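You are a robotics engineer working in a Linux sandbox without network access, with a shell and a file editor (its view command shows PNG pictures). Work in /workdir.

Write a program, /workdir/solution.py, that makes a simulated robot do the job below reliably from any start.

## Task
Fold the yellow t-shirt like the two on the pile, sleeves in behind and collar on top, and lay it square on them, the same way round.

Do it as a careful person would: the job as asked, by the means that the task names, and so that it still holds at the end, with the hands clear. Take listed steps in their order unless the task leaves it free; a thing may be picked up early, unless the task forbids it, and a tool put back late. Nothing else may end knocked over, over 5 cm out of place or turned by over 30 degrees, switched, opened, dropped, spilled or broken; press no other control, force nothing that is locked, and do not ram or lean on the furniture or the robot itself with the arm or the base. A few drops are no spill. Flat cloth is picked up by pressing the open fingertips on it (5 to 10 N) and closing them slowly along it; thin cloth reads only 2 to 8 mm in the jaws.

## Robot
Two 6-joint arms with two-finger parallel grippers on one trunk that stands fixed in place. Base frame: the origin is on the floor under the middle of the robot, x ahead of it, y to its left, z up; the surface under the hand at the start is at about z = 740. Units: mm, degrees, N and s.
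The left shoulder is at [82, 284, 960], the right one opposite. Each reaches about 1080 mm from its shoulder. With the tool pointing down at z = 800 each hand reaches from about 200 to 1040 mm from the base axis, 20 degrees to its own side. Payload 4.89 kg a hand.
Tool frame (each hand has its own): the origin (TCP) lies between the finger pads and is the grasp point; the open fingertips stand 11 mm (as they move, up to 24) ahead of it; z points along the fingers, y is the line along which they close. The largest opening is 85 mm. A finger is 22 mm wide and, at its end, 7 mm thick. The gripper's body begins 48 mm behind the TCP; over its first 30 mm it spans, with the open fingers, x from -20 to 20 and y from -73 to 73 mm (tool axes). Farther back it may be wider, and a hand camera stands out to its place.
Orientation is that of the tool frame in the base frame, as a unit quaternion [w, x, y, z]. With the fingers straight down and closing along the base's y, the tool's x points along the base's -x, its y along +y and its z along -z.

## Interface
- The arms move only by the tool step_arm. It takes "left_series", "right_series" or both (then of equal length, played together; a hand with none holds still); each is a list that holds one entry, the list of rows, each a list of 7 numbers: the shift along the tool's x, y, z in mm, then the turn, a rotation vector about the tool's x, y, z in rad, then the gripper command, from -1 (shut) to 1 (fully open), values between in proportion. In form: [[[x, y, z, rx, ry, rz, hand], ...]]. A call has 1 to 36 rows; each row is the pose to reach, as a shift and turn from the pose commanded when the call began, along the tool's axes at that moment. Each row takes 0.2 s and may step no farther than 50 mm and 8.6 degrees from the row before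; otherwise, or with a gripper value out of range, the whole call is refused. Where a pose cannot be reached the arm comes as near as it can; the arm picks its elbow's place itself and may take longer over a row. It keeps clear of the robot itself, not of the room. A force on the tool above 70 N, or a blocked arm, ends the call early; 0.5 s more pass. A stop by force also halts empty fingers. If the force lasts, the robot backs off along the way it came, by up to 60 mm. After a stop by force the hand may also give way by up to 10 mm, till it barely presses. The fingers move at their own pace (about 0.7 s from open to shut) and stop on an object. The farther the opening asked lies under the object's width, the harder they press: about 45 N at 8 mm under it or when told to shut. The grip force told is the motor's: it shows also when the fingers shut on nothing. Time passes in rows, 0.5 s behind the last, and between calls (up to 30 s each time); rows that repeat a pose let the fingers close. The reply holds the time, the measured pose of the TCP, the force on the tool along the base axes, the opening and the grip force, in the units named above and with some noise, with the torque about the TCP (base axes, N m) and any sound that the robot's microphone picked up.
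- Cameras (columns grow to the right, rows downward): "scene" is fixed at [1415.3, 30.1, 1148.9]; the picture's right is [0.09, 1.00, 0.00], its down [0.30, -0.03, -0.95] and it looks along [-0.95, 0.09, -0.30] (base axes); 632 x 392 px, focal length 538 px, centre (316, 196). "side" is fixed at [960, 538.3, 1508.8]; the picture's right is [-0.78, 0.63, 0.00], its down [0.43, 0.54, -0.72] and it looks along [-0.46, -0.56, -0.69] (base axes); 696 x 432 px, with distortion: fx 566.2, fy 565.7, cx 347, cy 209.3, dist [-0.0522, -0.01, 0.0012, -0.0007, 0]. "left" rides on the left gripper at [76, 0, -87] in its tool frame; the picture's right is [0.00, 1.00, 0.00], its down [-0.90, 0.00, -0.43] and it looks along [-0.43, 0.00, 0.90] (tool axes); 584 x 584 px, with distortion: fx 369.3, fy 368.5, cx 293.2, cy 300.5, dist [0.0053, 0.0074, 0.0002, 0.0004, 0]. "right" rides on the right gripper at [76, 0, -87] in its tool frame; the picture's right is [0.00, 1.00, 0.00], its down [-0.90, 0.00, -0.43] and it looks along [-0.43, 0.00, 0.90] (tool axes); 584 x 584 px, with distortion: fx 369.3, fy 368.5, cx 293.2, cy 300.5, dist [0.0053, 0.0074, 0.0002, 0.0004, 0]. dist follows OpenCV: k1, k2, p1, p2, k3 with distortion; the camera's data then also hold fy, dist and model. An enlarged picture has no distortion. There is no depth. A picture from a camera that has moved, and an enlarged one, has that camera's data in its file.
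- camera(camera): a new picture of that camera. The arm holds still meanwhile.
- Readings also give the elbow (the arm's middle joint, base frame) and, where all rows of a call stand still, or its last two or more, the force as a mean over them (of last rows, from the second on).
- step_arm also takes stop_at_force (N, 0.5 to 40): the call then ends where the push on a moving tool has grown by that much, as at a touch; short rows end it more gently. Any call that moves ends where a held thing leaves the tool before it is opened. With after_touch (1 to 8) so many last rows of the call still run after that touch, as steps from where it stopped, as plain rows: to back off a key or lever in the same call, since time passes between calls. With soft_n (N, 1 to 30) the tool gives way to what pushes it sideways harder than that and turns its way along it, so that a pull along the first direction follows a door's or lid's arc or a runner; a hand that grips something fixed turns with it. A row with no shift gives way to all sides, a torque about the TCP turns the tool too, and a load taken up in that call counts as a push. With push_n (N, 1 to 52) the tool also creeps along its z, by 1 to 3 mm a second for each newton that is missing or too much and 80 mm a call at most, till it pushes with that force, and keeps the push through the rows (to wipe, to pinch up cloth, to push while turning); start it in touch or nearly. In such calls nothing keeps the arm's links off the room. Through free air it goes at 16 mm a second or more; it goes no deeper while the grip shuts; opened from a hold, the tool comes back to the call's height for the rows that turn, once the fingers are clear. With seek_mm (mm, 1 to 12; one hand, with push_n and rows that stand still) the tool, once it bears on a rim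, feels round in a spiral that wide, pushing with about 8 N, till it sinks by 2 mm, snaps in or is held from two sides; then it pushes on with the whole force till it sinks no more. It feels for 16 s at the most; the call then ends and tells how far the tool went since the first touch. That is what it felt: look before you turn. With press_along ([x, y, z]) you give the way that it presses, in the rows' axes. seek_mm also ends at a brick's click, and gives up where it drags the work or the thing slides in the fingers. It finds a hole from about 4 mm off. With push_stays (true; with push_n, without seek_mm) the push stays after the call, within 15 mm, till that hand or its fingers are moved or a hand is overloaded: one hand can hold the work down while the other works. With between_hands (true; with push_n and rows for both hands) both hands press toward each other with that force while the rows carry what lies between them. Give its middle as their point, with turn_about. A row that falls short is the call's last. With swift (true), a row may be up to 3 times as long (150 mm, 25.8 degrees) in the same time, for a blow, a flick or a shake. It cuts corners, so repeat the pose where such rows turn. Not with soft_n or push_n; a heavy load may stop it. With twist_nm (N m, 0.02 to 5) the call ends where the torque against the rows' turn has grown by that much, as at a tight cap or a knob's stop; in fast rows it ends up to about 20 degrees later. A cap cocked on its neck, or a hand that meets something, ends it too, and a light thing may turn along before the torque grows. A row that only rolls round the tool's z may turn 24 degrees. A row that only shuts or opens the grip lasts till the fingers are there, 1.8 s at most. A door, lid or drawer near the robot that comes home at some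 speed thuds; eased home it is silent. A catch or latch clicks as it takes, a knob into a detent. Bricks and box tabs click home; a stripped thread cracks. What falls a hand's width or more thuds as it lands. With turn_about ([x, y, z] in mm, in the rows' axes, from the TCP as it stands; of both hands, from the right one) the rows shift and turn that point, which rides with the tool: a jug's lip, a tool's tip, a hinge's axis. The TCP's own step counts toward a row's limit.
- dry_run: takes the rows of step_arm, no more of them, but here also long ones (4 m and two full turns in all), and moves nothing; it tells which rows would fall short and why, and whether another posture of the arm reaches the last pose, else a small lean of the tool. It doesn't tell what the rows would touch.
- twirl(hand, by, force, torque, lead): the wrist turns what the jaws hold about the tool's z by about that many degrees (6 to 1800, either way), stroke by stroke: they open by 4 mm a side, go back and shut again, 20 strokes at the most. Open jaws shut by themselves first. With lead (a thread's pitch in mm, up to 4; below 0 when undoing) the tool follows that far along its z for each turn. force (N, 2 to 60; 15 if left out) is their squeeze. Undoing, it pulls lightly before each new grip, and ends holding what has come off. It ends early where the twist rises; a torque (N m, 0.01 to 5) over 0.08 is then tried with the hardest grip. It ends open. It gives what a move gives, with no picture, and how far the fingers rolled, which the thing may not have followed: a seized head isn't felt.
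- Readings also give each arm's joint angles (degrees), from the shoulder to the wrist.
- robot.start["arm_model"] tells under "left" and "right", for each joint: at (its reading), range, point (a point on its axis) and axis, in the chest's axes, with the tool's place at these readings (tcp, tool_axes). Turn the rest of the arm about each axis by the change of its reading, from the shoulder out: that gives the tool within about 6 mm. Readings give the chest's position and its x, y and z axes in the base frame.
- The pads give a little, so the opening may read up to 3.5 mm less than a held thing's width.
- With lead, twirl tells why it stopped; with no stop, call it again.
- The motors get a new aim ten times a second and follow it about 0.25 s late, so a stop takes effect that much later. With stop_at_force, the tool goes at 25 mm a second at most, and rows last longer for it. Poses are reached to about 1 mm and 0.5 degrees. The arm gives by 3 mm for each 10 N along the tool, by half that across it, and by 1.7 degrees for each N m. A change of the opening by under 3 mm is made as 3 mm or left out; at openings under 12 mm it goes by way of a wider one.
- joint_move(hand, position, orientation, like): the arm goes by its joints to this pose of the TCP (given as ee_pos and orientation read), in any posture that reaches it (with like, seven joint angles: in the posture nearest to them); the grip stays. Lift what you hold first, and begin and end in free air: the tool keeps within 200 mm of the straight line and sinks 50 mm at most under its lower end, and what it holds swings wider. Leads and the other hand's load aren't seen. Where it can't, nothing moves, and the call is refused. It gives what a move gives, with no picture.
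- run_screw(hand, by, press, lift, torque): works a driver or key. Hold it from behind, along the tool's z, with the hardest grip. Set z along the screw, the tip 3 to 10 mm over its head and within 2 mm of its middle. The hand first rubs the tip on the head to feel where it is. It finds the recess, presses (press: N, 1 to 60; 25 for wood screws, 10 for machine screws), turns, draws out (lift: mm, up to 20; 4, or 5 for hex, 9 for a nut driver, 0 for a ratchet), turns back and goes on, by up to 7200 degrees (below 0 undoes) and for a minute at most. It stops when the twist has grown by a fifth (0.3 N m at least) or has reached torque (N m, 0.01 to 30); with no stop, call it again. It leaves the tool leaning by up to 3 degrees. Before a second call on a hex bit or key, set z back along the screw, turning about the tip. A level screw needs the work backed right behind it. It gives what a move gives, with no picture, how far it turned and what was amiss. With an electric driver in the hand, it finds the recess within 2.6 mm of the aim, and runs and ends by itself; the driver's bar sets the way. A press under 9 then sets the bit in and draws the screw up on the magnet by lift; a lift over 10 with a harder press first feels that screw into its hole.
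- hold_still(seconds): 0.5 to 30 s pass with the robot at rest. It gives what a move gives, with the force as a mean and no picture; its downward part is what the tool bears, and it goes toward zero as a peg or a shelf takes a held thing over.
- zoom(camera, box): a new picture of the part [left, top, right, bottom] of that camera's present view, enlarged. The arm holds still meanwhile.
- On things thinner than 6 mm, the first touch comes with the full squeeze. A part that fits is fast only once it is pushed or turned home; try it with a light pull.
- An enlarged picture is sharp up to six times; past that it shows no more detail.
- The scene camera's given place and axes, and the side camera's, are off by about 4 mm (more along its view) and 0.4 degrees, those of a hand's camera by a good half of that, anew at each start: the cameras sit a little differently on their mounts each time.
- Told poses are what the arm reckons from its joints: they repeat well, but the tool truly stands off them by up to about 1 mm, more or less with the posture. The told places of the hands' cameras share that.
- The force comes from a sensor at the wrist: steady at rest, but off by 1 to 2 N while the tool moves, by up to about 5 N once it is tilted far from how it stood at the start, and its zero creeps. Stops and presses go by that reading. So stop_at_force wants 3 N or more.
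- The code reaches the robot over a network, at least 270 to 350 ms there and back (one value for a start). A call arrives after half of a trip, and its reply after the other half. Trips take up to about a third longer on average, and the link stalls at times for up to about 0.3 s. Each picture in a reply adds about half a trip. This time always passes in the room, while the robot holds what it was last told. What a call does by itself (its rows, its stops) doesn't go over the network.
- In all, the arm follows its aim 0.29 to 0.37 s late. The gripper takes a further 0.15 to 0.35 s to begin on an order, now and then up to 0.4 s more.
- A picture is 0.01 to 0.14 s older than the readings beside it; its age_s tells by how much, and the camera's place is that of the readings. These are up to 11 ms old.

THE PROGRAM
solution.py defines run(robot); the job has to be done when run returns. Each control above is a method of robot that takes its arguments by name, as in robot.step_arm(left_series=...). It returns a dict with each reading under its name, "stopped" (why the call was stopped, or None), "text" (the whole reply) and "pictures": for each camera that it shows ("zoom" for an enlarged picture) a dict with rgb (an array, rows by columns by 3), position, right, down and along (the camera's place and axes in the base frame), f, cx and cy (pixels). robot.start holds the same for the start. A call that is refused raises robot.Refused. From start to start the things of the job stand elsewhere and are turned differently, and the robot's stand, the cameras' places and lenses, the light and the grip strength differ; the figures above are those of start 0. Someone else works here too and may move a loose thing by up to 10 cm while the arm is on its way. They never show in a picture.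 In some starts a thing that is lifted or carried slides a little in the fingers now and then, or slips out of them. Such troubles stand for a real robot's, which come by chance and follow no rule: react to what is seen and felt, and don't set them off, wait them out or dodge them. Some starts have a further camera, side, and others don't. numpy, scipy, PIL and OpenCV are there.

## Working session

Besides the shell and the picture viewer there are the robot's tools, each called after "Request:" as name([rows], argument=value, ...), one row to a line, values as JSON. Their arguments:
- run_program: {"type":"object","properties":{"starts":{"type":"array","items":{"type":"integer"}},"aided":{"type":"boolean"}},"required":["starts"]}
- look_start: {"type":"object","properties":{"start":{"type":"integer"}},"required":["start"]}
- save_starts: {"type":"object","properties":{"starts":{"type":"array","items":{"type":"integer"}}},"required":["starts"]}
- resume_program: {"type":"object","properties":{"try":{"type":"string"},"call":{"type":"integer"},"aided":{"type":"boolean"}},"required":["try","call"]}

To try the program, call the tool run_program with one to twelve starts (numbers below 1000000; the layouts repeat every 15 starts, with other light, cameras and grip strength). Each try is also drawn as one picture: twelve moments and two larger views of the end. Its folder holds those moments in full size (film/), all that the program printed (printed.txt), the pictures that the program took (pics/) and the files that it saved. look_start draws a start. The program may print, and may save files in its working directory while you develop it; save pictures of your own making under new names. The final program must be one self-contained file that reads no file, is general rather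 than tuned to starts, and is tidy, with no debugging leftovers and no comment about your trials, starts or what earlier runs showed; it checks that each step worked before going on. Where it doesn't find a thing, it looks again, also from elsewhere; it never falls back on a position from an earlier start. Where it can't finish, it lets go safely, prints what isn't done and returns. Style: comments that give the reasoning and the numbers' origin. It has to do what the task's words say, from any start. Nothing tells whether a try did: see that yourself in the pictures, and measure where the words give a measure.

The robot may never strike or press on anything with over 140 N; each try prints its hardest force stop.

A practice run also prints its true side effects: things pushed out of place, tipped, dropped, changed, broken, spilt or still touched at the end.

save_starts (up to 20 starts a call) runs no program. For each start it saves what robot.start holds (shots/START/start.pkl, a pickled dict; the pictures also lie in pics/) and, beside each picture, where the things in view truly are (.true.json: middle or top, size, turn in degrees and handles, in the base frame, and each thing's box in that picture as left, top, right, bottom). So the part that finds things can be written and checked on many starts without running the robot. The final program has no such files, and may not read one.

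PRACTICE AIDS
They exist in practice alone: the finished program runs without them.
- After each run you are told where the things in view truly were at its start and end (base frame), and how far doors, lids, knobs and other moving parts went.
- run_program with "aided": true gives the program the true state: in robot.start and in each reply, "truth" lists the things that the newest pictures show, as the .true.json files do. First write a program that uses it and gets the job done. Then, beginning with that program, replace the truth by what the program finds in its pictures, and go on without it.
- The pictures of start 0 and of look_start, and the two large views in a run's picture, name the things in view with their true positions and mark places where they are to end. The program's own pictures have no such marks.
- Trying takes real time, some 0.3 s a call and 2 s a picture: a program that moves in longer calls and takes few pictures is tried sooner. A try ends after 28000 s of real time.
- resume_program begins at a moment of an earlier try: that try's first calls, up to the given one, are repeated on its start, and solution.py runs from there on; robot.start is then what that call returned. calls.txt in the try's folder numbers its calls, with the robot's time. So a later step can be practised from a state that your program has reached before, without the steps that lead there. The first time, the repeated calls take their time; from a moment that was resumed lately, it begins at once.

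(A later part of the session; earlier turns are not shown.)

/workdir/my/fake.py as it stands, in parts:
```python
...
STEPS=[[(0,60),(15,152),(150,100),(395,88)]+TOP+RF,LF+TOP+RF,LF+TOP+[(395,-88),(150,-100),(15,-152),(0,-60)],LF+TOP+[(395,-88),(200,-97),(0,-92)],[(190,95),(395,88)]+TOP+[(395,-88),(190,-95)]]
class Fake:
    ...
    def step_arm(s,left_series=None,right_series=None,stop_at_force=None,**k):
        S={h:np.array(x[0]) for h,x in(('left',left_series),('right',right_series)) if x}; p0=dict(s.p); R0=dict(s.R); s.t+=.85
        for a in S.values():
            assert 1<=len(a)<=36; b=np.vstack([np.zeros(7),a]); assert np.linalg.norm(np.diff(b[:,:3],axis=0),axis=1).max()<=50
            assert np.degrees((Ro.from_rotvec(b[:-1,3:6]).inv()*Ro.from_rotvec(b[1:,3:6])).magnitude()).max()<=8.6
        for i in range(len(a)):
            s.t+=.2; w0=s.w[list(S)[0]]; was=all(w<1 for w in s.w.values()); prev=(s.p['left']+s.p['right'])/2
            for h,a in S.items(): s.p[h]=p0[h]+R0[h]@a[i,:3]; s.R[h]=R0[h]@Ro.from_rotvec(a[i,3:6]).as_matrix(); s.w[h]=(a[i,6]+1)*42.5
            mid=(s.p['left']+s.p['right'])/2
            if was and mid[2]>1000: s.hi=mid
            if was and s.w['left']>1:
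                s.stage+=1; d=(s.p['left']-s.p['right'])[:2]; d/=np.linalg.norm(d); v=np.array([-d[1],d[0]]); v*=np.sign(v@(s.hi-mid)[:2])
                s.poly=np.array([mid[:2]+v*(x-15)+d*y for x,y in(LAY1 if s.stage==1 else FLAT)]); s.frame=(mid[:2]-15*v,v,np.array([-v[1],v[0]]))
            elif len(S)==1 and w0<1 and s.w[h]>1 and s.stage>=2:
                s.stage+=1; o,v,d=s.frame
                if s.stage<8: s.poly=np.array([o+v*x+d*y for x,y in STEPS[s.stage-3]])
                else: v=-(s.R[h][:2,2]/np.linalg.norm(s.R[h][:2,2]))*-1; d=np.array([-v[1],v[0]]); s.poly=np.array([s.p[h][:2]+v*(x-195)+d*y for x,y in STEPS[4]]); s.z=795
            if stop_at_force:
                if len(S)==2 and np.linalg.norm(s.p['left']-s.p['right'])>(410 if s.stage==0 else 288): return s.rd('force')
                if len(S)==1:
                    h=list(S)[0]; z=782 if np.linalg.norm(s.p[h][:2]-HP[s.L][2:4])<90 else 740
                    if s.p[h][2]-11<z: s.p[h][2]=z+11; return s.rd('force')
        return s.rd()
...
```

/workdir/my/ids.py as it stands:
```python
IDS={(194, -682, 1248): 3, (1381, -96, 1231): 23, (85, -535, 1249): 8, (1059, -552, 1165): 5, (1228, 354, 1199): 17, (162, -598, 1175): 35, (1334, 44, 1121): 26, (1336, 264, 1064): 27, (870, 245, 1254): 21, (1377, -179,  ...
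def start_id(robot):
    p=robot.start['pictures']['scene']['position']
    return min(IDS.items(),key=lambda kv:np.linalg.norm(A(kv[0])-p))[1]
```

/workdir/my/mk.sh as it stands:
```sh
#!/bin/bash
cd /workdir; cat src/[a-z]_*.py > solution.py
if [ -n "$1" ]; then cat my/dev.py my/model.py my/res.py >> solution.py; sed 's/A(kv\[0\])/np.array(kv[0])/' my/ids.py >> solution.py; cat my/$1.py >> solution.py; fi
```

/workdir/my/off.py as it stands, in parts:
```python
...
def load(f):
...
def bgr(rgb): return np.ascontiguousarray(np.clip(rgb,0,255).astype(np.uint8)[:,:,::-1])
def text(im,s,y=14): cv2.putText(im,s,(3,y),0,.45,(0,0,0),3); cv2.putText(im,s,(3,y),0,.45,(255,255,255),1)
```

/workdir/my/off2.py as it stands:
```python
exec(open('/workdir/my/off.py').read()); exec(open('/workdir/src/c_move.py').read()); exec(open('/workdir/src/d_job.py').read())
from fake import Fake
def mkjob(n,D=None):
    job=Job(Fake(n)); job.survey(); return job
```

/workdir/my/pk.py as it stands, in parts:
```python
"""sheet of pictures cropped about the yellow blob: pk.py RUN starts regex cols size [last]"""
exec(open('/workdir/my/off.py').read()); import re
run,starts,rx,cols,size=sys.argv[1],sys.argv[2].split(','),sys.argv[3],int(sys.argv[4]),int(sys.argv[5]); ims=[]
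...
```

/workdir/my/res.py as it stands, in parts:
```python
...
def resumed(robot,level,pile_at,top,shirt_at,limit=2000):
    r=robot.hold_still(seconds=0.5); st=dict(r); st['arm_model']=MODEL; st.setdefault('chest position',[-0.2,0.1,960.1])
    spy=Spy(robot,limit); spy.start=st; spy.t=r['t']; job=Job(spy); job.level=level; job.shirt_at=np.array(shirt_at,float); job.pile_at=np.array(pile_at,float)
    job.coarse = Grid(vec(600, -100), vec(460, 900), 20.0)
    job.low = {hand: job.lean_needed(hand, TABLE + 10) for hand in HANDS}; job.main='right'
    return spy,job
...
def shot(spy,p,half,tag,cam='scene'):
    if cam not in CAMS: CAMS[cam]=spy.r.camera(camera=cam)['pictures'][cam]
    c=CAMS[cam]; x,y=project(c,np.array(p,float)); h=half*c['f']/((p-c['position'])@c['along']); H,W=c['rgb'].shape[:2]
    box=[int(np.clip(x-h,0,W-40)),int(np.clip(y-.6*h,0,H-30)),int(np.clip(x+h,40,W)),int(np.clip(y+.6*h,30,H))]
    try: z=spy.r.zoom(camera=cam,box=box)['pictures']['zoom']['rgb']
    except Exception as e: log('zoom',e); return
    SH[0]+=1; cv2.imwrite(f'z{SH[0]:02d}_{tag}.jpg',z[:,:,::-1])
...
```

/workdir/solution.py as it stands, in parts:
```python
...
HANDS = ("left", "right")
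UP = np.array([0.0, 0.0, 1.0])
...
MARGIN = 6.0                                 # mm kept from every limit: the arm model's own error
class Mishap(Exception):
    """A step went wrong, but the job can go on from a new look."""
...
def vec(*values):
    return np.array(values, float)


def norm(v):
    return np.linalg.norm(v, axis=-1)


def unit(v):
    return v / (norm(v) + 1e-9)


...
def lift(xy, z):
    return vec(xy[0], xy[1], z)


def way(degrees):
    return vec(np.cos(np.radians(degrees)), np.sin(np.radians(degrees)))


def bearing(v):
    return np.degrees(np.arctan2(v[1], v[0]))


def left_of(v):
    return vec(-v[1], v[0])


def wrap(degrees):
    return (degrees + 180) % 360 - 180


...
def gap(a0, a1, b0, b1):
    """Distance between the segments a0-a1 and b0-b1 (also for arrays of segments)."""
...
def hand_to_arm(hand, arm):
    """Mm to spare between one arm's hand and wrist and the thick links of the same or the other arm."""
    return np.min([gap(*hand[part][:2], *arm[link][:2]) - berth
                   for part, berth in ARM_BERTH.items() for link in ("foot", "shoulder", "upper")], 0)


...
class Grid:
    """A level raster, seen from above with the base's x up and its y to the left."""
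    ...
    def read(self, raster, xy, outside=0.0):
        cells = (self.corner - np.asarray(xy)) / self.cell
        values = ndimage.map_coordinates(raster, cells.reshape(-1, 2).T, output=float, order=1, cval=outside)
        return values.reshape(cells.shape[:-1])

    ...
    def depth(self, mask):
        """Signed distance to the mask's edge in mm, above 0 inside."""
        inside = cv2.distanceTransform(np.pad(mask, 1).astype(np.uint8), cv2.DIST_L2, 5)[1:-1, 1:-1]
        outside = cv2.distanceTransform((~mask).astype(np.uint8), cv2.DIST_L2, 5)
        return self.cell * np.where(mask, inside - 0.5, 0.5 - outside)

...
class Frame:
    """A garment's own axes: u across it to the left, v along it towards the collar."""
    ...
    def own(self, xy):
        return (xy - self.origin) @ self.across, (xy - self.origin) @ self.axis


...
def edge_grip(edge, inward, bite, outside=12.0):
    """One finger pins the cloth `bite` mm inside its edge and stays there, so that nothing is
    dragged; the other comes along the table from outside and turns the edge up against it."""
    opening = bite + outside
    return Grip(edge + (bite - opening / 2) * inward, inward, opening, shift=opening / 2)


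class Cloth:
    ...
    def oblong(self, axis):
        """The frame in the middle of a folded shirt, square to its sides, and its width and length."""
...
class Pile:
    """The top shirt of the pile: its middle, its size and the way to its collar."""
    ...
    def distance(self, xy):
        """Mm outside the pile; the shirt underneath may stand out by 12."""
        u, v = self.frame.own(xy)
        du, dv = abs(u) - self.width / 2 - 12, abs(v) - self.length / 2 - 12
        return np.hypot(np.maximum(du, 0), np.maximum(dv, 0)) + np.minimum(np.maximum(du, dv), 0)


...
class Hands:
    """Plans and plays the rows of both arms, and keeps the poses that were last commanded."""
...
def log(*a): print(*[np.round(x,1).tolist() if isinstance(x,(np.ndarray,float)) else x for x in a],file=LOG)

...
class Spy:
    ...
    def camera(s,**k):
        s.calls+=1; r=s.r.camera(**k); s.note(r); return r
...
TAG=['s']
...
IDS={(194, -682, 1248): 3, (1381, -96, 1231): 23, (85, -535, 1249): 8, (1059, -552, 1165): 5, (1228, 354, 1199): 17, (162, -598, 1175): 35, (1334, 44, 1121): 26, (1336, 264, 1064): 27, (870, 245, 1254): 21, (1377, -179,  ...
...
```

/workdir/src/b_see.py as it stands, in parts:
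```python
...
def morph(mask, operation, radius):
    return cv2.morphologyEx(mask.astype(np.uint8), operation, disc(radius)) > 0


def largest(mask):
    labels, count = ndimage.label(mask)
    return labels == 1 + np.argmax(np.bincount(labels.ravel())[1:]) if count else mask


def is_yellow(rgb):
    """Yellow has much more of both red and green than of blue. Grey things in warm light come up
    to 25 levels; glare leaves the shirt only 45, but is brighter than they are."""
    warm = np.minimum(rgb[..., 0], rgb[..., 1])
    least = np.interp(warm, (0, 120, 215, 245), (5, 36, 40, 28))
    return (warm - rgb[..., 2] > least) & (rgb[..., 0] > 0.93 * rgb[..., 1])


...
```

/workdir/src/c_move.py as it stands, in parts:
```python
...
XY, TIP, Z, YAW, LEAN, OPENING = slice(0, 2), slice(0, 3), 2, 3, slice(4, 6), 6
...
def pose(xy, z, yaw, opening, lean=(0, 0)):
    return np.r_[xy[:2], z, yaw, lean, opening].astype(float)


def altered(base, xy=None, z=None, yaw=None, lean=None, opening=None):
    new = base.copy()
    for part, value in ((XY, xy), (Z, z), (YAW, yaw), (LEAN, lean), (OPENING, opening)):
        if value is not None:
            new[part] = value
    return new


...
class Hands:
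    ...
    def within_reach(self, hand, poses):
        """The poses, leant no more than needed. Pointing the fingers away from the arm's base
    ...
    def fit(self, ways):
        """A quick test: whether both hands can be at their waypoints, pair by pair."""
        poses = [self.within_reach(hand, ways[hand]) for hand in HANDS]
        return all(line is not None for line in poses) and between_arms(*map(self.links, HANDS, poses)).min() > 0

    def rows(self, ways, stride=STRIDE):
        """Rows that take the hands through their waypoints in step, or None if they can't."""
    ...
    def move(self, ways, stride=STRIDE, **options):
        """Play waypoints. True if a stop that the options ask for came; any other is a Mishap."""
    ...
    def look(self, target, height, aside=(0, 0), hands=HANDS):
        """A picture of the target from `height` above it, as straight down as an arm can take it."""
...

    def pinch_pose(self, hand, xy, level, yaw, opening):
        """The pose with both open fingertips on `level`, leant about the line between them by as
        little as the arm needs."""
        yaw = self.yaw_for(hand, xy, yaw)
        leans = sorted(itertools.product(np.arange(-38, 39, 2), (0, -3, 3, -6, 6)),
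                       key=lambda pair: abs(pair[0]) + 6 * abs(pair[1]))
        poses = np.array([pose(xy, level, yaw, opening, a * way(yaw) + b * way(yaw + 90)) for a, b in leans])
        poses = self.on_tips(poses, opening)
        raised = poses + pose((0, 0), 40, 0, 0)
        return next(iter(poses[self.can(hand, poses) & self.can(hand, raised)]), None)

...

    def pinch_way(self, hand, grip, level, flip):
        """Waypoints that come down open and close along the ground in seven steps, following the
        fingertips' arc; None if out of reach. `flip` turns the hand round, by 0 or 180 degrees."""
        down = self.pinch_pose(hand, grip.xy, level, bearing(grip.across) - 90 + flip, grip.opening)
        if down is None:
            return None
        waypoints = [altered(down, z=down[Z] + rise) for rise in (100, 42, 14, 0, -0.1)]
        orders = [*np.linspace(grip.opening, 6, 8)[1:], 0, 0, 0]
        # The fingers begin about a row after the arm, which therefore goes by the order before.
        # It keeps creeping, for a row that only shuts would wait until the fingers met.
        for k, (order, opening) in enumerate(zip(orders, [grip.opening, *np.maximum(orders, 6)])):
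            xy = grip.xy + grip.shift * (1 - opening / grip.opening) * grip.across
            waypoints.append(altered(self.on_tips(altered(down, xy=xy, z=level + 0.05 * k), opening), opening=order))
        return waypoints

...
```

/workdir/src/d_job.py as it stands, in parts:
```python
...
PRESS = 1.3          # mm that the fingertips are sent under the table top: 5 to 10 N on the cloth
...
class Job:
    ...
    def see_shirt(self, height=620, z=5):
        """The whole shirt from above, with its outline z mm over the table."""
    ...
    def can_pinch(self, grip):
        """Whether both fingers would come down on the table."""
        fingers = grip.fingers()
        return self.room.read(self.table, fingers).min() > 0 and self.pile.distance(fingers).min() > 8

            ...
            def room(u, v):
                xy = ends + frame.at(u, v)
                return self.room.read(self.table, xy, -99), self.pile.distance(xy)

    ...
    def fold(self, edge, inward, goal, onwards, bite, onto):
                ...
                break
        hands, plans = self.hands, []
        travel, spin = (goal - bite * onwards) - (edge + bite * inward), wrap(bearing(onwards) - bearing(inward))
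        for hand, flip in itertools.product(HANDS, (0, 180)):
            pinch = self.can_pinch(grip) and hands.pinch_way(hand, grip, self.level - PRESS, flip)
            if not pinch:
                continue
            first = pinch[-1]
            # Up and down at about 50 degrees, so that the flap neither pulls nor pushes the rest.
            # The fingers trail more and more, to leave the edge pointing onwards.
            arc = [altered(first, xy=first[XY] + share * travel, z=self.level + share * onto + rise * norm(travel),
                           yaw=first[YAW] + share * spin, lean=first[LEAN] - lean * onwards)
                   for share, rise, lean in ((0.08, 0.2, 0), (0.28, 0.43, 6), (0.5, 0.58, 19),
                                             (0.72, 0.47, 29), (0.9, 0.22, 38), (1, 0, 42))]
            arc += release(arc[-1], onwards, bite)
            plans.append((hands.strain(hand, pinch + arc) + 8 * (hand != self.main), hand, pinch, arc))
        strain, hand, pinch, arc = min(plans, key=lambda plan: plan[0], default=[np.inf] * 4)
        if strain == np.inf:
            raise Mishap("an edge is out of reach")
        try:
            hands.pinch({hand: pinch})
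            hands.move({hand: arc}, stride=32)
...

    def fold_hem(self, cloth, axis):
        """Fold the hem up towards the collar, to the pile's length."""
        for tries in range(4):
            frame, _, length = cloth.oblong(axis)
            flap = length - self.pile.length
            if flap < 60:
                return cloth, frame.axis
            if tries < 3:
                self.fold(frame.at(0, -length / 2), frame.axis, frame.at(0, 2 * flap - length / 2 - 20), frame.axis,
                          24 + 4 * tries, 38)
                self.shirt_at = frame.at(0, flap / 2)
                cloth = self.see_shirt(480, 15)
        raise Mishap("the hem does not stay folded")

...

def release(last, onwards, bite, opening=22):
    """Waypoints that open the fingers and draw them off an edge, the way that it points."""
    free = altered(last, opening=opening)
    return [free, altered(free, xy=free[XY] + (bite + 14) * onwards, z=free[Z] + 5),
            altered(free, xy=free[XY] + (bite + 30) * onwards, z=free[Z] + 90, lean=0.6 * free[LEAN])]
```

```bash
cd /workdir && cp -r src src_v11 && python - <<'E'
import re
p='src/c_move.py'; s=open(p).read()
s=s.replace('''    def pinch_pose(self, hand, xy, level, yaw, opening):
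        """The pose with both open fingertips on `level`, leant about the line between them by as
        little as the arm needs."""''','''    def pinch_pose(self, hand, xy, level, yaw, opening, lean=0):
        """The pose with both open fingertips on `level`, leant beyond `lean` by as little as the
        arm needs, and if possible only about the line between them."""''')
s=s.replace("poses = np.array([pose(xy, level, yaw, opening, a * way(yaw) + b * way(yaw + 90)) for a, b in leans])",
"poses = np.array([pose(xy, level, yaw, opening, lean + a * way(yaw) + b * way(yaw + 90)) for a, b in leans])")
s=s.replace("def pinch_way(self, hand, grip, level, flip):","def pinch_way(self, hand, grip, level, flip, lean=0):")
s=s.replace("bearing(grip.across) - 90 + flip, grip.opening)","bearing(grip.across) - 90 + flip, grip.opening, lean)")
open(p,'w').write(s)
p='src/d_job.py'; s=open(p).read()
a=s.index("    def fold_hem(self"); 
s=s[:a]+'''    def side_by_side(self, grips, path, press=PRESS, scoop=0):
        """Both hands' pinches at two grips on one edge, and their waypoints along a path; None if
        they can't. The path's poses are for the point midway between the hands, with the angle
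        by which the pair has turned as their yaw."""
        hands = self.hands
        if not all(map(self.can_pinch, grips)):
            return None
        # The cameras go on the outside, and the wrists lean apart as far as they need to.
        for splay, order in itertools.product((0, 7, 14, 21, 28), (1, -1)):
            pinch, onward = {}, {}
            for hand, grip, mate in zip(HANDS, grips[::order], grips[::-order]):
                half = (mate.xy - grip.xy) / 2
                flip = 180 * (left_of(half) @ grip.across < 0)
                pinch[hand] = hands.pinch_way(hand, grip, self.level - press, flip, splay * unit(half) - scoop * grip.across)
                if pinch[hand] is None:
                    break
                inwards = [way(bearing(half) + middle[YAW]) for middle in path]
                onward[hand] = [middle + pose(-norm(half) * inward, 0, pinch[hand][-1][YAW], 0, splay * inward)
                                for middle, inward in zip(path, inwards)]
            else:
                ways = {hand: pinch[hand] + onward[hand] for hand in HANDS}
                if hands.fit({hand: ways[hand][3:] for hand in HANDS}) and hands.rows(ways, 32):
                    return pinch, onward
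        return None

    def fold_hem(self, cloth, axis, short=30, bite=26, spread=68, press=PRESS, scoop=0):
        """With both hands, fold the hem up to the shoulders."""
        frame, _, length = cloth.oblong(axis)
        ahead, ends = frame.axis, [frame.at(side * spread, 0) for side in (1, -1)]
        grips = [edge_grip(end - cloth.run(end, -ahead) * ahead, ahead, bite, 14) for end in ends]
        start = (grips[0].xy + grips[1].xy) / 2 + grips[0].shift * ahead
        travel = frame.at(0, length / 2 + 8 - short - bite) - start
        path = [pose(start + share * travel, self.level + share * 36 + rise * norm(travel), 0, 0, -lean * ahead)
                for share, rise, lean in ARC]
        plan = self.side_by_side(grips, path + release(path[-1], ahead, bite), press, scoop)
        if plan is None:
            raise Mishap("the hem is out of reach")
        self.hands.pinch(plan[0])
        self.hands.move(plan[1], stride=32)
        self.shirt_at = frame.at(0, length / 4)

    # ------------------------------------------------------------ onto the pile

    def plan_carry(self, cloth, axis, target, top, bite=40, spread=70, press=PRESS, scoop=0, trail=35):
        """Lift the folded shirt by its shoulders, hem and all, and lay it down over its fold,
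        which turns its front up."""
        frame, _, length = cloth.oblong(axis)
        back, ends = -frame.axis, [frame.at(side * spread, 0) for side in (1, -1)]
        shoulders = np.mean([cloth.run(end, frame.axis) for end in ends])
        grips = [edge_grip(end - shoulders * back, back, bite, 16) for end in ends]
        start, hang = frame.at(0, shoulders - bite), length / 2 + shoulders - bite + 12
        ahead, end = target.axis, target.at(0, shoulders - bite)
        spin = wrap(bearing(ahead) - bearing(back))
        path = [pose(start + 10 * back, self.level + 45, 0, 0),
                pose(start + 0.6 * hang * back, self.level + hang + 15, 0, 0),
                pose(start + 0.7 * hang * back, top + hang + 35, 0, 0)]
        path += [pose(end - behind * ahead, top + height, spin, 0, -share * trail * ahead)
                 for behind, height, share in ((hang + 25, hang + 25, 0), (hang - 5, hang - 8, 0.2), (0.55 * hang, 0.68 * hang, 0.5),
                                               (30, 58, 0.9), (0, 24, 1))]
        return self.side_by_side(grips, path + release(path[-1], ahead, bite, 34), press, scoop)


# A fold's arc as (share of the way, rise over that way's length, trailing lean): up and down at
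# about 50 degrees, so that the flap neither pulls nor pushes the rest. The fingers trail more and
# more, to leave the edge pointing onwards.
ARC = ((0.08, 0.2, 0), (0.28, 0.43, 6), (0.5, 0.58, 19), (0.72, 0.47, 29), (0.9, 0.22, 38), (1, 0, 42))


'''+s[s.index("def release("):]
s=s.replace('''            # Up and down at about 50 degrees, so that the flap neither pulls nor pushes the rest.
            # The fingers trail more and more, to leave the edge pointing onwards.
''','').replace('''in ((0.08, 0.2, 0), (0.28, 0.43, 6), (0.5, 0.58, 19),
                                             (0.72, 0.47, 29), (0.9, 0.22, 38), (1, 0, 42))]''','in ARC]')
open(p,'w').write(s)
E
cat > my/res2.py <<'E'

# ======================= resume from a finished strip of run 011
EDGE={0:(80,255),1:(-370,265),2:(-70,215),3:(-170,300),4:(-220,260),5:(30,200),7:(330,210),8:(-170,290),9:(-230,295),10:(20,200),11:(30,205),12:(-120,245),13:(330,200),14:(40,205)}
R11={0:((492,-409),-173,(833.2,-187.1),-2.8,782.0,740.1),4:((550,-352),-140.5,(826.3,-519.7),3.2,780.7,739.4),10:((495,-118),-140,(764.8,-288.2),-3.8,781.7,739.7),14:((502,-119),-138,(774,-283.8),18.6,780.6,739.4),
     2:((485,-208),-141,(740.2,-362.6),.6,781.5,739.5),3:((508,-433),-172,(874.8,-488.7),20.7,781.1,739.5),8:((551,-314),-134,(805.2,-480.7),-14,780.7,739.4)}
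def resume11(robot,sid,limit=2000):
    at,ax,pa,pb,top,level=R11[sid]; spy,job=resumed(robot,level,pa,top,at,limit)
    job.room=Grid(vec(650,-100),vec(600,1100),5.0); ye,xe=EDGE[sid]; x,y=np.moveaxis(job.room.xy,-1,0)
    job.table=job.room.depth((x>xe)&(x<xe+820)&(y>ye-1200)&(y<ye+130*(x>xe+270)))
    P=Pile.__new__(Pile); P.frame=Frame(pa,way(pb)); P.width,P.length,P.top=180.,219.,top; job.pile=P
    job.hands.ground=lambda xy: np.where(job.pile.distance(xy)<20,job.pile.top,job.level)
    return spy,job,way(ax)
def who(robot):
    r=robot.camera(camera='scene'); p=r['pictures']['scene']; CAMS['scene']=p
    return min(IDS.items(),key=lambda kv:np.linalg.norm(np.array(kv[0])-p['position']))[1]
E
sed -i 's#my/model.py my/res.py#my/model.py my/res.py my/res2.py#' my/mk.sh
cat > my/e12.py <<'E'
VAR={0:(dict(short=25),dict(bite=42,press=3,trail=35)),4:(dict(short=35,press=3),dict(bite=52,press=3,trail=0)),10:(dict(short=25,press=3),dict(bite=42,scoop=6,trail=35)),14:(dict(short=35,scoop=5),dict(bite=52,press=3,trail=35))}
def side(job,tag,z=20):
    TAG[0]=tag
    try: job.hands.look(lift(job.shirt_at,job.level+z),130,aside=vec(0,-270),hands=('right',))
    except Mishap: pass
def run(robot):
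    sid=who(robot); spy,job,axis=resume11(robot,sid); H=job.hands; P=job.pile; a,b=VAR[sid]; log('start',sid,a,b)
    try:
        TAG[0]='strip'; cloth=job.see_shirt(560,12); f,w,l=cloth.oblong(axis); log('strip',f.origin,bearing(f.axis),w,l)
        job.fold_hem(cloth,axis,**a)
        TAG[0]='half'; cloth=job.see_shirt(480,18); f,w,l=cloth.oblong(axis); log('pack',f.origin,bearing(f.axis),w,l); side(job,'hside')
        T,top=P.frame,P.top; plan=job.plan_carry(cloth,f.axis,T,top,**b)
        if plan is None:
            log('no plan for pile'); T,top=Frame(f.at(0,-l-10),-f.axis),job.level; plan=job.plan_carry(cloth,f.axis,T,top,**b)
        H.pinch(plan[0]); H.move({h:w[:4] for h,w in plan[1].items()},stride=32)
        mid=(H.at['left'][TIP]+H.at['right'][TIP])/2; shot(spy,mid-90*UP,260,'hang')
        H.move({h:w[4:8] for h,w in plan[1].items()},stride=32); log('leans',[H.at[h][LEAN].round().tolist() for h in HANDS]); shot(spy,lift(T.origin,top+40),240,'laid')
        H.move({h:w[8:] for h,w in plan[1].items()},stride=32)
        job.shirt_at=T.origin; TAG[0]='end'; cloth=job.see_shirt(480,top-job.level+18); f,w,l=cloth.oblong(T.axis); log('end',np.array(T.own(f.origin)),bearing(f.axis)-bearing(T.axis),w,l)
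        side(job,'last',top-job.level+15)
    except Exception: log(traceback.format_exc())
E
my/mk.sh e12 && cat > my/d5.py <<'E'
import sys,os; sys.path.insert(0,'/workdir/my'); os.makedirs('/tmp/fk',exist_ok=True); os.chdir('/tmp/fk')
exec(open('/workdir/solution.py').read()); from fake import Fake,STEPS
import time
for sid in map(int,sys.argv[1].split(',')):
    fk=Fake(sid); spy,job,axis=resume11(fk,sid); F=Frame(job.shirt_at-212*axis,axis); fk.poly=np.array([F.at(y,x) for x,y in STEPS[3]]); fk.stage=-99
    t=time.time(); cloth=job.see_shirt(560,4); job.fold_hem(cloth,axis); print(sid,'hem ok',[job.hands.at[h].round().tolist() for h in HANDS],round(time.time()-t,1))
    fk.poly=np.array([F.at(y,x) for x,y in STEPS[4]]); cloth=job.see_shirt(480,4); t=time.time()
    plan=job.plan_carry(cloth,axis,job.pile.frame,job.pile.top); print('carry',plan and [job.hands.within_reach(h,plan[1][h])[[3,7,9],4:6].round().tolist() for h in HANDS],round(time.time()-t,1))
E
python my/d5.py 0,4,10,14,2 2>&1 | tail -20
```

```text
Traceback (most recent call last):
  File "/workdir/my/d5.py", line 6, in <module>
    t=time.time(); cloth=job.see_shirt(560,4); job.fold_hem(cloth,axis); print(sid,'hem ok',[job.hands.at[h].round().tolist() for h in HANDS],round(time.time()-t,1))
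                                               ~~~~~~~~~~~~^^^^^^^^^^^^
  File "<string>", line 1224, in fold_hem
Mishap: the hem is out of reach
```

```bash
cd /workdir && cat my/d1.py | head -20; cat > my/d6.py <<'E'
import sys,os; sys.path.insert(0,'/workdir/my'); os.makedirs('/tmp/fk',exist_ok=True); os.chdir('/tmp/fk')
exec(open('/workdir/solution.py').read()); from fake import Fake,STEPS
def why(H,ways):
    P=[H.within_reach(h,ways[h]) for h in HANDS]
    if any(p is None for p in P): return 'unreach',[(h,[k for k,w in enumerate(ways[h]) if H.within_reach(h,[w]) is None]) for h in HANDS]
    a,b=map(H.links,HANDS,P); out=[]
    for i,(a0,a1,ra) in a.items():
        for j,(b0,b1,rb) in b.items():
            g=gap(a0,a1,b0,b1)-ra-rb
            if g.min()<0: out.append((i,j,int(g.argmin()),int(g.min())))
    for nm,g in(('Lhand',hand_to_arm(a,b)),('Rhand',hand_to_arm(b,a))):
        if g.min()<MARGIN: out.append((nm,int(g.argmin()),int(g.min())))
    return out
_f=Hands.fit
def fit(s,w): print(why(s,w)); return _f(s,w)
Hands.fit=fit
for sid in map(int,sys.argv[1].split(',')):
    fk=Fake(sid); spy,job,axis=resume11(fk,sid); F=Frame(job.shirt_at-212*axis,axis); fk.poly=np.array([F.at(y,x) for x,y in STEPS[3]]); fk.stage=-99
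    cloth=job.see_shirt(560,4)
    try: job.fold_hem(cloth,axis)
    except Mishap as e: print(sid,e)
E
python my/d6.py 0 2>&1 | cut -c1-260 | tail -20
```

```text
exec(open('/workdir/my/off2.py').read())
import time
def worst(H,rows):
    L={h:H.links(h,rows[h]) for h in rows}; best=(1e9,)
    for a,(a0,a1,ra) in L['left'].items():
        for b,(b0,b1,rb) in L['right'].items():
            T=('foot','shoulder','upper'); g=gap(a0,a1,b0,b1)-max(ra+rb,ARM_BERTH.get(a,0)+6 if b in T else 0,ARM_BERTH.get(b,0)+6 if a in T else 0); k=g.argmin()
            if g[k]<best[0]: best=(round(g[k]),a,b,int(k),len(g))
    return best
_ba=between_arms
def dbg(job,grips,span,length,outline,natural,N=8):
    global between_arms
    H=job.hands; orig=H.rows; out=[]
    def rows(ways,stride=STRIDE):
        global between_arms
        between_arms=lambda a,b: np.array([99.]); r=orig(ways,stride); between_arms=_ba
        if r is None:
            out.append(('reach',[(h,[i for i,p in enumerate(w) if H.within_reach(h,[p]) is None],len(w)) for h,w in ways.items()])); return None
        w=worst(H,r); out.append(w); return r if w[0]>0 else None
    def fit(ways):
[('fore', 'shoulder', 19, -34), ('fore', 'upper', 19, -36), ('bend', 'foot', 19, 0), ('bend', 'shoulder', 17, -68), ('bend', 'upper', 20, -115), ('wrist', 'foot', 19, -67), ('wrist', 'shoulder', 17, -127), ('wrist', 'upper', 20, -116), ('wrist', 'bend', 16, -2
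[('fore', 'shoulder', 19, -4), ('fore', 'upper', 20, -10), ('bend', 'shoulder', 17, -24), ('bend', 'upper', 20, -94), ('wrist', 'foot', 19, -52), ('wrist', 'shoulder', 17, -117), ('wrist', 'upper', 20, -131), ('flange', 'foot', 19, -54), ('flange', 'shoulder',
[('bend', 'upper', 20, -36), ('wrist', 'foot', 19, -31), ('wrist', 'shoulder', 17, -89), ('wrist', 'upper', 20, -137), ('flange', 'foot', 19, -33), ('flange', 'shoulder', 17, -100), ('flange', 'upper', 20, -138), ('gripper', 'shoulder', 20, -78), ('gripper', '
[('wrist', 'foot', 19, -7), ('wrist', 'shoulder', 17, -69), ('wrist', 'upper', 20, -88), ('flange', 'foot', 19, -9), ('flange', 'shoulder', 17, -79), ('flange', 'upper', 20, -97), ('gripper', 'shoulder', 20, -73), ('gripper', 'upper', 20, -81), ('Lhand', 20, -
[('wrist', 'shoulder', 17, -50), ('wrist', 'upper', 17, -50), ('flange', 'shoulder', 20, -69), ('flange', 'upper', 20, -76), ('gripper', 'shoulder', 20, -65), ('gripper', 'upper', 20, -66), ('Lhand', 20, -104)]
0 the hem is out of reach
```

```bash
cd /workdir && python - <<'E'
p='src/d_job.py'; s=open(p).read()
a=s.index("        # The cameras go on the outside, and the wrists lean apart"); b=s.index("    def fold_hem(self")
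s=s[:a]+'''        # The cameras go on the outside. The wrists lean apart as far as they need to, and the
        # fingers trail less than the path asks where the robot's own shoulders are in the way.
        for trail, splay, order in itertools.product((1, 0.65, 0.3, 0), (0, 7, 14, 21, 28), (1, -1)):
            pinch, onward = {}, {}
            for hand, grip, mate in zip(HANDS, grips[::order], grips[::-order]):
                half = (mate.xy - grip.xy) / 2
                flip = 180 * (left_of(half) @ grip.across < 0)
                pinch[hand] = hands.pinch_way(hand, grip, self.level - press, flip, splay * unit(half) - scoop * grip.across)
                if pinch[hand] is None:
                    break
                inwards = [way(bearing(half) + middle[YAW]) for middle in path]
                onward[hand] = [altered(middle, middle[XY] - norm(half) * inward, yaw=middle[YAW] + pinch[hand][-1][YAW],
                                        lean=trail * middle[LEAN] + splay * inward) for middle, inward in zip(path, inwards)]
            else:
                ways = {hand: pinch[hand] + onward[hand] for hand in HANDS}
                if hands.fit({hand: ways[hand][3:] for hand in HANDS}) and hands.rows(ways, 32):
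                    self.used = trail, splay
                    return pinch, onward
        return None

'''+s[b:]
open(p,'w').write(s)
E
sed -i 's/print(sid,.hem ok.,\[job.hands.at\[h\].round().tolist() for h in HANDS\]/print(sid,"hem ok",job.used/; s/print(.carry.,plan and/print("carry",job.used,plan and/' my/d5.py; my/mk.sh e12; python my/d5.py 0,4,10,14,2 2>&1 | tail -12 | cut -c1-250
```

```text
Traceback (most recent call last):
  File "/workdir/my/d5.py", line 6, in <module>
    t=time.time(); cloth=job.see_shirt(560,4); job.fold_hem(cloth,axis); print(sid,"hem ok",job.used,round(time.time()-t,1))
                                               ~~~~~~~~~~~~^^^^^^^^^^^^
  File "<string>", line 1226, in fold_hem
Mishap: the hem is out of reach
```

```bash
cd /workdir && sed -i 's/def fit(s,w): print(why(s,w))/def fit(s,w): print(sorted(why(s,w),key=lambda t:t[-1])[:3] if why(s,w)[:1]!=("unreach",) else why(s,w))/' my/d6.py; python my/d6.py 0 2>&1 | cut -c1-160 | tail -12
```

```text
[('Lhand', 20, -91), ('flange', 'upper', 20, -63), ('flange', 'shoulder', 19, -60)]
[('Lhand', 19, -93), ('wrist', 'upper', 19, -79), ('bend', 'upper', 19, -71)]
[('Lhand', 19, -98), ('wrist', 'upper', 19, -75), ('flange', 'upper', 19, -70)]
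[('Lhand', 19, -98), ('flange', 'upper', 19, -70), ('wrist', 'upper', 19, -68)]
[('Lhand', 20, -84), ('flange', 'upper', 20, -56), ('wrist', 'upper', 20, -54)]
[('Lhand', 20, -74), ('flange', 'upper', 20, -46), ('gripper', 'shoulder', 20, -37)]
[('flange', 'wrist', 20, -45), ('wrist', 'wrist', 20, -43), ('flange', 'bend', 20, -42)]
[('Lhand', 20, -46), ('wrist', 'upper', 20, -23), ('bend', 'upper', 20, -20)]
[('Lhand', 20, -56), ('flange', 'upper', 20, -28), ('gripper', 'shoulder', 20, -25)]
[('Lhand', 20, -60), ('flange', 'upper', 20, -32), ('gripper', 'shoulder', 20, -27)]
[('Lhand', 20, -57), ('flange', 'upper', 20, -29), ('gripper', 'shoulder', 20, -25)]
0 the hem is out of reach
```

```bash
cd /workdir && python - <<'E'
p='src/d_job.py'; s=open(p).read()
s=s.replace('''altered(free, xy=free[XY] + (bite + 14) * onwards, z=free[Z] + 5),
            altered(free, xy=free[XY] + (bite + 30) * onwards, z=free[Z] + 90, lean=0.6 * free[LEAN])]''','''altered(free, xy=free[XY] + (bite + 10) * onwards, z=free[Z] + 8),
            altered(free, xy=free[XY] + (bite + 10) * onwards, z=free[Z] + 70, lean=0.5 * free[LEAN])]''')
open(p,'w').write(s)
E
my/mk.sh e12; python my/d5.py 4,10,14,2,0 2>&1 | tail -12 | cut -c1-250;  python my/d6.py 0 2>&1 | cut -c1-160 | tail -5
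```

```text
Traceback (most recent call last):
  File "/workdir/my/d5.py", line 6, in <module>
    t=time.time(); cloth=job.see_shirt(560,4); job.fold_hem(cloth,axis); print(sid,"hem ok",job.used,round(time.time()-t,1))
                                               ~~~~~~~~~~~~^^^^^^^^^^^^
  File "<string>", line 1226, in fold_hem
Mishap: the hem is out of reach
[('Lhand', 19, -35), ('wrist', 'upper', 19, -16), ('bend', 'upper', 19, -10)]
[('Lhand', 19, -41), ('flange', 'shoulder', 19, -13), ('flange', 'upper', 19, -13)]
[('Lhand', 20, -40), ('flange', 'upper', 20, -12), ('flange', 'shoulder', 19, -11)]
[('Lhand', 20, -37), ('flange', 'upper', 20, -9), ('flange', 'shoulder', 20, -8)]
0 the hem is out of reach
```

```bash
cd /workdir && python my/d6.py 4 2>&1 | cut -c1-160 | tail -22; python my/d5.py 10,14,2 2>&1 | tail -12 | cut -c1-250
```

```text
('unreach', [('left', [5, 6, 7, 8, 9, 10, 11, 12, 13, 14, 15, 16, 17, 18, 19, 20]), ('right', [])])
[('Lhand', 19, -142), ('wrist', 'upper', 19, -128), ('wrist', 'shoulder', 19, -110)]
[('Lhand', 19, -148), ('wrist', 'upper', 19, -134), ('wrist', 'shoulder', 19, -127)]
('unreach', [('left', [5, 6, 7, 8, 9, 10, 11, 12, 13, 14, 15, 16, 17, 18, 19, 20]), ('right', [])])
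[('flange', 'wrist', 17, -66), ('wrist', 'wrist', 17, -64), ('flange', 'bend', 17, -63)]
('unreach', [('left', [5, 6, 7, 8, 9, 10, 11, 12, 13, 14, 15, 16, 17, 18, 19, 20]), ('right', [])])
[('Lhand', 19, -65), ('wrist', 'upper', 19, -51), ('bend', 'upper', 19, -48)]
('unreach', [('left', [6, 7, 8, 9, 10, 11, 12, 13, 14, 15, 16, 17, 18, 19, 20]), ('right', [])])
[('Lhand', 19, -83), ('wrist', 'upper', 19, -69), ('bend', 'upper', 19, -66)]
('unreach', [('left', [5, 6, 7, 8, 9, 10, 11, 12, 13, 14, 15, 16, 17, 18, 19, 20]), ('right', [])])
[('Lhand', 19, -98), ('wrist', 'upper', 19, -79), ('flange', 'upper', 19, -70)]
('unreach', [('left', []), ('right', [19])])
('unreach', [('left', [5, 6, 7, 8, 9, 10, 11, 12, 13, 14, 15, 16, 17, 18]), ('right', [])])
[('flange', 'wrist', 19, -69), ('wrist', 'wrist', 19, -67), ('flange', 'bend', 19, -66)]
('unreach', [('left', [5, 6, 7, 8, 9, 10, 11, 12, 13, 14, 15, 16, 17, 18]), ('right', [])])
[('flange', 'wrist', 19, -9), ('wrist', 'wrist', 19, -7), ('flange', 'bend', 19, -6)]
('unreach', [('left', [6, 7, 8, 9, 10, 11, 12, 13, 14, 15, 16, 17, 18]), ('right', [])])
[('Lhand', 19, -21), ('wrist', 'upper', 19, -7), ('bend', 'upper', 19, -4)]
('unreach', [('left', [5, 6, 7, 8, 9, 10, 11, 12, 13, 14, 15, 16, 17, 18, 19, 20]), ('right', [])])
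[('Lhand', 20, -34), ('wrist', 'upper', 20, -20), ('bend', 'upper', 20, -15)]
[('Lhand', 20, -64), ('flange', 'upper', 20, -36), ('wrist', 'upper', 20, -35)]
4 the hem is out of reach
Traceback (most recent call last):
  File "/workdir/my/d5.py", line 6, in <module>
    t=time.time(); cloth=job.see_shirt(560,4); job.fold_hem(cloth,axis); print(sid,"hem ok",job.used,round(time.time()-t,1))
                                               ~~~~~~~~~~~~^^^^^^^^^^^^
  File "<string>", line 1228, in fold_hem
  File "<string>", line 640, in move
  File "<string>", line 1279, in step_arm
  File "/workdir/my/fake.py", line 33, in step_arm
    s.stage+=1; d=(s.p['left']-s.p['right'])[:2]; d/=np.linalg.norm(d); v=np.array([-d[1],d[0]]); v*=np.sign(v@(s.hi-mid)[:2])
                                                                                                                ^^^^
AttributeError: 'Fake' object has no attribute 'hi'
```

```bash
cd /workdir && python - <<'E'
p='src/d_job.py'; s=open(p).read()
a=s.index("    def side_by_side"); b=s.index("    # ------------------------------------------------------------ onto the pile")
s=s[:a]+'''    def side_by_side(self, grips, paths, press=PRESS, scoop=0):
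        """Both hands' pinches at two grips on one edge, and their waypoints along the first of the
        paths that they can follow; None if there is none. A path's poses are for the point midway
        between the hands, with the angle by which the pair has turned as their yaw."""
        hands, grips = self.hands, sorted(grips, key=lambda grip: -grip.xy[1])
        half = dict(zip(HANDS, np.outer((0.5, -0.5), grips[1].xy - grips[0].xy)))
        # The cameras go on the outside. The wrists lean apart as far as they need to, and the
        # fingers trail less than the path asks where the robot's own shoulders are in the way.
        pinches = {splay: {hand: self.can_pinch(grip) and hands.pinch_way(
            hand, grip, self.level - press, 180 * (left_of(half[hand]) @ grip.across < 0), splay * unit(half[hand]) - scoop * grip.across)
            for hand, grip in zip(HANDS, grips)} for splay in (0, 7, 14, 21, 28)}
        pinches = {splay: pinch for splay, pinch in pinches.items() if all(pinch.values()) and hands.fit(pinch)}
        for path, trail, (splay, pinch) in itertools.product(paths, (1, 0.6, 0.2), pinches.items()):
            onward = {hand: [] for hand in HANDS}
            for hand, middle in itertools.product(HANDS, path):
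                inward = way(bearing(half[hand]) + middle[YAW])
                onward[hand].append(altered(middle, middle[XY] - norm(half[hand]) * inward,
                                            yaw=middle[YAW] + pinch[hand][-1][YAW], lean=trail * middle[LEAN] + splay * inward))
            if hands.fit(onward) and hands.rows({hand: pinch[hand] + onward[hand] for hand in HANDS}, 32):
                self.used = trail, splay, [p is path for p in paths].index(True)
                return pinch, onward
        return None

    def fold_hem(self, cloth, axis, short=30, bite=26, spread=68, press=PRESS, scoop=0):
        """With both hands, fold the hem up to the shoulders. If those lie too near the robot for
        two hands, draw the shirt away by its hem first."""
        frame, _, length = cloth.oblong(axis)
        ahead, ends = frame.axis, [frame.at(side * spread, 0) for side in (1, -1)]
        grips = [edge_grip(end - cloth.run(end, -ahead) * ahead, ahead, bite, 14) for end in ends]
        start = (grips[0].xy + grips[1].xy) / 2 + grips[0].shift * ahead
        travel = frame.at(0, length / 2 + 8 - short - bite) - start
        paths = []
        for drawn in range(0, 201, 40):
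            path = [pose(start - drawn * ahead, self.level + 12, 0, 0)]
            path += [pose(path[0][XY] + share * travel, self.level + share * 36 + rise * norm(travel), 0, 0, -lean * ahead)
                     for share, rise, lean in ARC]
            paths.append(path + release(path[-1], ahead, bite))
        plan = self.side_by_side(grips, paths, press, scoop)
        if plan is None:
            raise Mishap("the hem is out of reach")
        self.hands.pinch(plan[0])
        self.hands.move(plan[1], stride=32)
        self.shirt_at = sum(self.hands.at[hand][XY] for hand in HANDS) / 2 - length / 4 * ahead

'''+s[b:]
s=s.replace("self.side_by_side(grips, path + release(path[-1], ahead, bite, 34), press, scoop)","self.side_by_side(grips, [path + release(path[-1], ahead, bite, 34)], press, scoop)")
open(p,'w').write(s)
p='my/d5.py'; s=open(p).read()
s=s.replace("fk.stage=-99","fk.stage=-99; fk.nolay=True").replace("    fk.poly=np.array([F.at(y,x) for x,y in STEPS[4]])","    F=Frame(F.origin-40*job.used[2]*axis,axis); fk.poly=np.array([F.at(y,x) for x,y in STEPS[4]])")
open(p,'w').write(s)
p='my/fake.py'; s=open(p).read()
s=s.replace("if was and s.w['left']>1:","if hasattr(s,'nolay'): pass\n            elif was and s.w['left']>1:")
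open(p,'w').write(s)
E
my/mk.sh e12; python my/d5.py 0,4,10,14,2,3,8 2>&1 | tail -14 | cut -c1-250
```

```text
4 hem ok (0.2, 14, 2) 0.6
carry (0.2, 14, 2) None 0.2
10 hem ok (0.2, 7, 0) 0.4
carry (1, 7, 0) [[[-0.0, -7.0], [4.0, -37.0], [17.0, -45.0]], [[0.0, 7.0], [-25.0, 10.0], [-15.0, 11.0]]] 0.2
14 hem ok (0.2, 7, 0) 0.4
carry (1, 7, 0) [[[2.0, -7.0], [-6.0, -38.0], [2.0, -42.0]], [[-2.0, 7.0], [-19.0, -3.0], [-9.0, -1.0]]] 0.2
2 hem ok (0.2, 7, 1) 0.5
carry (0.6, 7, 0) [[[2.0, -9.0], [11.0, -37.0], [24.0, -47.0]], [[-0.0, 7.0], [-21.0, 7.0], [-20.0, 7.0]]] 0.2
Traceback (most recent call last):
  File "/workdir/my/d5.py", line 6, in <module>
    t=time.time(); cloth=job.see_shirt(560,4); job.fold_hem(cloth,axis); print(sid,"hem ok",job.used,round(time.time()-t,1))
                                               ~~~~~~~~~~~~^^^^^^^^^^^^
  File "<string>", line 1227, in fold_hem
Mishap: the hem is out of reach
```

Request:
resume_program(try="011_start14", call=65, aided=true)

```text
start 14: the program ran to its end; ended at 252 s after 27 calls; force stops 0; side effects: none; picture: runs/012_start14/film.png
truly, at the start (base frame, mm): yellow t-shirt middle [774.0, 52.0, 762.0], its own corners (two of the hem, then the upper outer ends) [[738.0, 67.0, 742.0], [722.0, 49.0, 741.0], [764.0, -39.0, 741.0], [695.0, 165.0, 737.0]], the middle of its top edge [784.0, 101.0, 741.0], 27% lying open; folded red t-shirt middle [777.0, -283.0, 771.0], turned -72.0 degrees; folded blue t-shirt middle [786.0, -273.0, 750.0], turned -75.0 degrees
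truly, at the end (base frame, mm): yellow t-shirt middle [770.0, -282.0, 796.0], its own corners (two of the hem, then the upper outer ends) [[850.0, -203.0, 798.0], [886.0, -278.0, 798.0], [758.0, -334.0, 792.0], [780.0, -233.0, 798.0]], the middle of its top edge [859.0, -240.0, 793.0], 27% lying open; folded red t-shirt middle [777.0, -283.0, 771.0], turned -72.0 degrees; folded blue t-shirt middle [786.0, -273.0, 750.0], turned -75.0 degrees
```

```bash
cd /workdir && cut -c1-220 runs/012_start14/log.txt; ls runs/012_start14; cat my/zs.py
```

```text
start 14 {'short': 35, 'scoop': 5} {'bite': 52, 'press': 3, 'trail': 35}
t=179.3 #1 real=2 | r1 [554, -119, 1196] F=[-0.6, 0.9, 0.1] w=85.2 
pic p01_strip #3 {'own_corners': [[623.0, 40.0, 750.0], [671.0, -25.0, 759.0], [479.0, -205.0, 765.0], [373.0, -171.0, 759.0]], 'neck': [339.0, -252.0, 742.0], 'top_z': 772.0, 'lies_open': 0.54}
strip [501.0, -119.6] -137.7 195.0 421.1
t=189.3 #4 real=29 | l32 [594, 62, 768] F=[1.6, 2.0, 8.6] w=3.6 | r32 [691, -45, 769] F=[2.3, 1.4, 10.2] w=3.2 
t=196.3 #5 real=51 | l27 [309, -198, 869] F=[-0.4, 0.2, -0.5] w=22.4 | r27 [404, -304, 869] F=[0.3, -0.1, 0.2] w=21.9 
t=199.6 #6 real=4 | l11 [420, 220, 1145] F=[-0.5, 0.3, -0.3] w=22.4 | r11 [404, -303, 869] F=[-0.2, 0.5, 0.2] w=21.9 
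t=204.0 #7 real=7 | r17 [488, -179, 1116] F=[-0.4, 0.0, -0.4] w=85.2 
pic p02_half #9 {'own_corners': [[326.0, -207.0, 753.0], [379.0, -282.0, 751.0], [479.0, -198.0, 758.0], [375.0, -171.0, 755.0]], 'neck': [344.0, -250.0, 742.0], 'top_z': 788.0, 'lies_open': 0.28}
pack [424.0, -183.1] -136.4 194.5 213.4
t=208.8 #10 real=4 | r8 [482, -363, 838] F=[-1.7, 5.0, -0.1] w=85.2 
pic p03_hside #12 {'own_corners': [[326.0, -207.0, 753.0], [379.0, -282.0, 751.0], [479.0, -198.0, 758.0], [375.0, -171.0, 755.0]], 'neck': [344.0, -250.0, 742.0], 'top_z': 788.0, 'lies_open': 0.28}
t=223.4 #13 real=98 | l33 [340, -169, 771] F=[-2.1, -1.2, 16.5] w=8.3 | r33 [438, -272, 770] F=[-6.2, -3.4, 24.7] w=8.0 
t=229.1 #14 real=51 | l19 [616, -259, 998] F=[-0.3, 0.2, -0.5] w=7.7 | r19 [661, -397, 996] F=[-0.2, 0.5, 0.2] w=7.7 
t=232.7 #15 real=45 | l10 [802, -186, 826] F=[-0.1, -0.1, -1.0] w=7.7 | r10 [850, -331, 828] F=[-1.2, 1.8, 0.0] w=7.7 
leans [[-9.0, -36.0], [-22.0, -3.0]]
t=236.1 #16 real=20 | l6 [854, -168, 897] F=[-0.3, 1.3, -0.8] w=34.3 | r6 [903, -314, 898] F=[-0.5, 0.4, -0.2] w=34.3 
t=240.8 #17 real=4 | l14 [419, 220, 1145] F=[-0.2, 0.4, -0.1] w=34.3 | r14 [904, -315, 898] F=[-0.3, 0.2, 0.0] w=34.3 
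t=244.6 #18 real=3 | r14 [787, -290, 1121] F=[-0.3, 0.3, -0.4] w=85.2 
pic p04_end #20 {'own_corners': [[850.0, -203.0, 798.0], [886.0, -278.0, 798.0], [758.0, -334.0, 792.0], [780.0, -233.0, 798.0]], 'neck': [859.0, -240.0, 793.0], 'top_z': 823.0, 'lies_open': 0.27}
end [1.3, 4.0] -0.3 186.0 208.2
t=250.0 #21 real=2 | r8 [834, -463, 876] F=[-2.0, 4.3, -0.3] w=85.2 
pic p05_last #23 {'own_corners': [[850.0, -203.0, 798.0], [886.0, -278.0, 798.0], [758.0, -334.0, 792.0], [780.0, -233.0, 798.0]], 'neck': [859.0, -240.0, 793.0], 'top_z': 823.0, 'lies_open': 0.27}
calls.txt
film
film.png
log.txt
p01_strip.pkl
p02_half.pkl
p03_hside.pkl
p04_end.pkl
p05_last.pkl
pics
printed.txt
solution.py
z01_hang.jpg
z02_laid.jpg
"""zs.py DIR step offset cols h : zoom montage"""
import sys,glob,cv2
sys.path.insert(0,'/workdir/my'); from montage import mont
fs=sorted(glob.glob(f'/workdir/runs/{sys.argv[1]}/z*.jpg'))[int(sys.argv[3])::int(sys.argv[2])]
ims=[]
for f in fs:
    im=cv2.imread(f); cv2.putText(im,f.split('/')[-1][:-4],(5,25),0,.8,(0,0,255),2); ims.append(im)
cv2.imwrite('/workdir/my/v.png',mont(ims,int(sys.argv[4]),int(sys.argv[5])))
```

```bash
cd /workdir && cat > my/sh.py <<'E'
"""sh.py DIR[,DIR] regex cols size : crops of hand pictures and zooms"""
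exec(open('/workdir/my/off.py').read()); import re
ims=[]; rx,cols,size=sys.argv[2],int(sys.argv[3]),int(sys.argv[4])
for d in sys.argv[1].split(','):
    for f in sorted(glob.glob(f'/workdir/runs/{d}/p*.pkl'))+sorted(glob.glob(f'/workdir/runs/{d}/z*.jpg')):
        if not re.search(rx,f.split('/')[-1]): continue
        if f.endswith('jpg'): im=cv2.imread(f); rgb=im[:,:,::-1]; cl=1
        else: p,t,_=load(f); rgb=p['rgb']; cl=p['clear']>0
        m=largest(morph(is_yellow(rgb.astype(float))&cl,cv2.MORPH_OPEN,2))
        if m.sum()<50: m[:]=1
        y,x=np.nonzero(m); c=np.array([(x.min()+x.max())/2,(y.min()+y.max())/2]); h=max(np.ptp(x),np.ptp(y))*.6+22
        k=size/(2*h); im=cv2.warpAffine(bgr(rgb),np.array([[k,0,size/2-k*c[0]],[0,k,size/2-k*c[1]]]),(size,size),flags=cv2.INTER_CUBIC); text(im,d.replace('_start',' ')+' '+f.split('/')[-1][:-4]); ims.append(im)
ims+=[ims[0]*0]*(-len(ims)%cols); cv2.imwrite('/workdir/my/v.png',np.vstack([np.hstack(ims[i:i+cols]) for i in range(0,len(ims),cols)]))
E
rm -f my/v.png; python my/sh.py 012_start14 . 4 400
```

```text
(no output)
```

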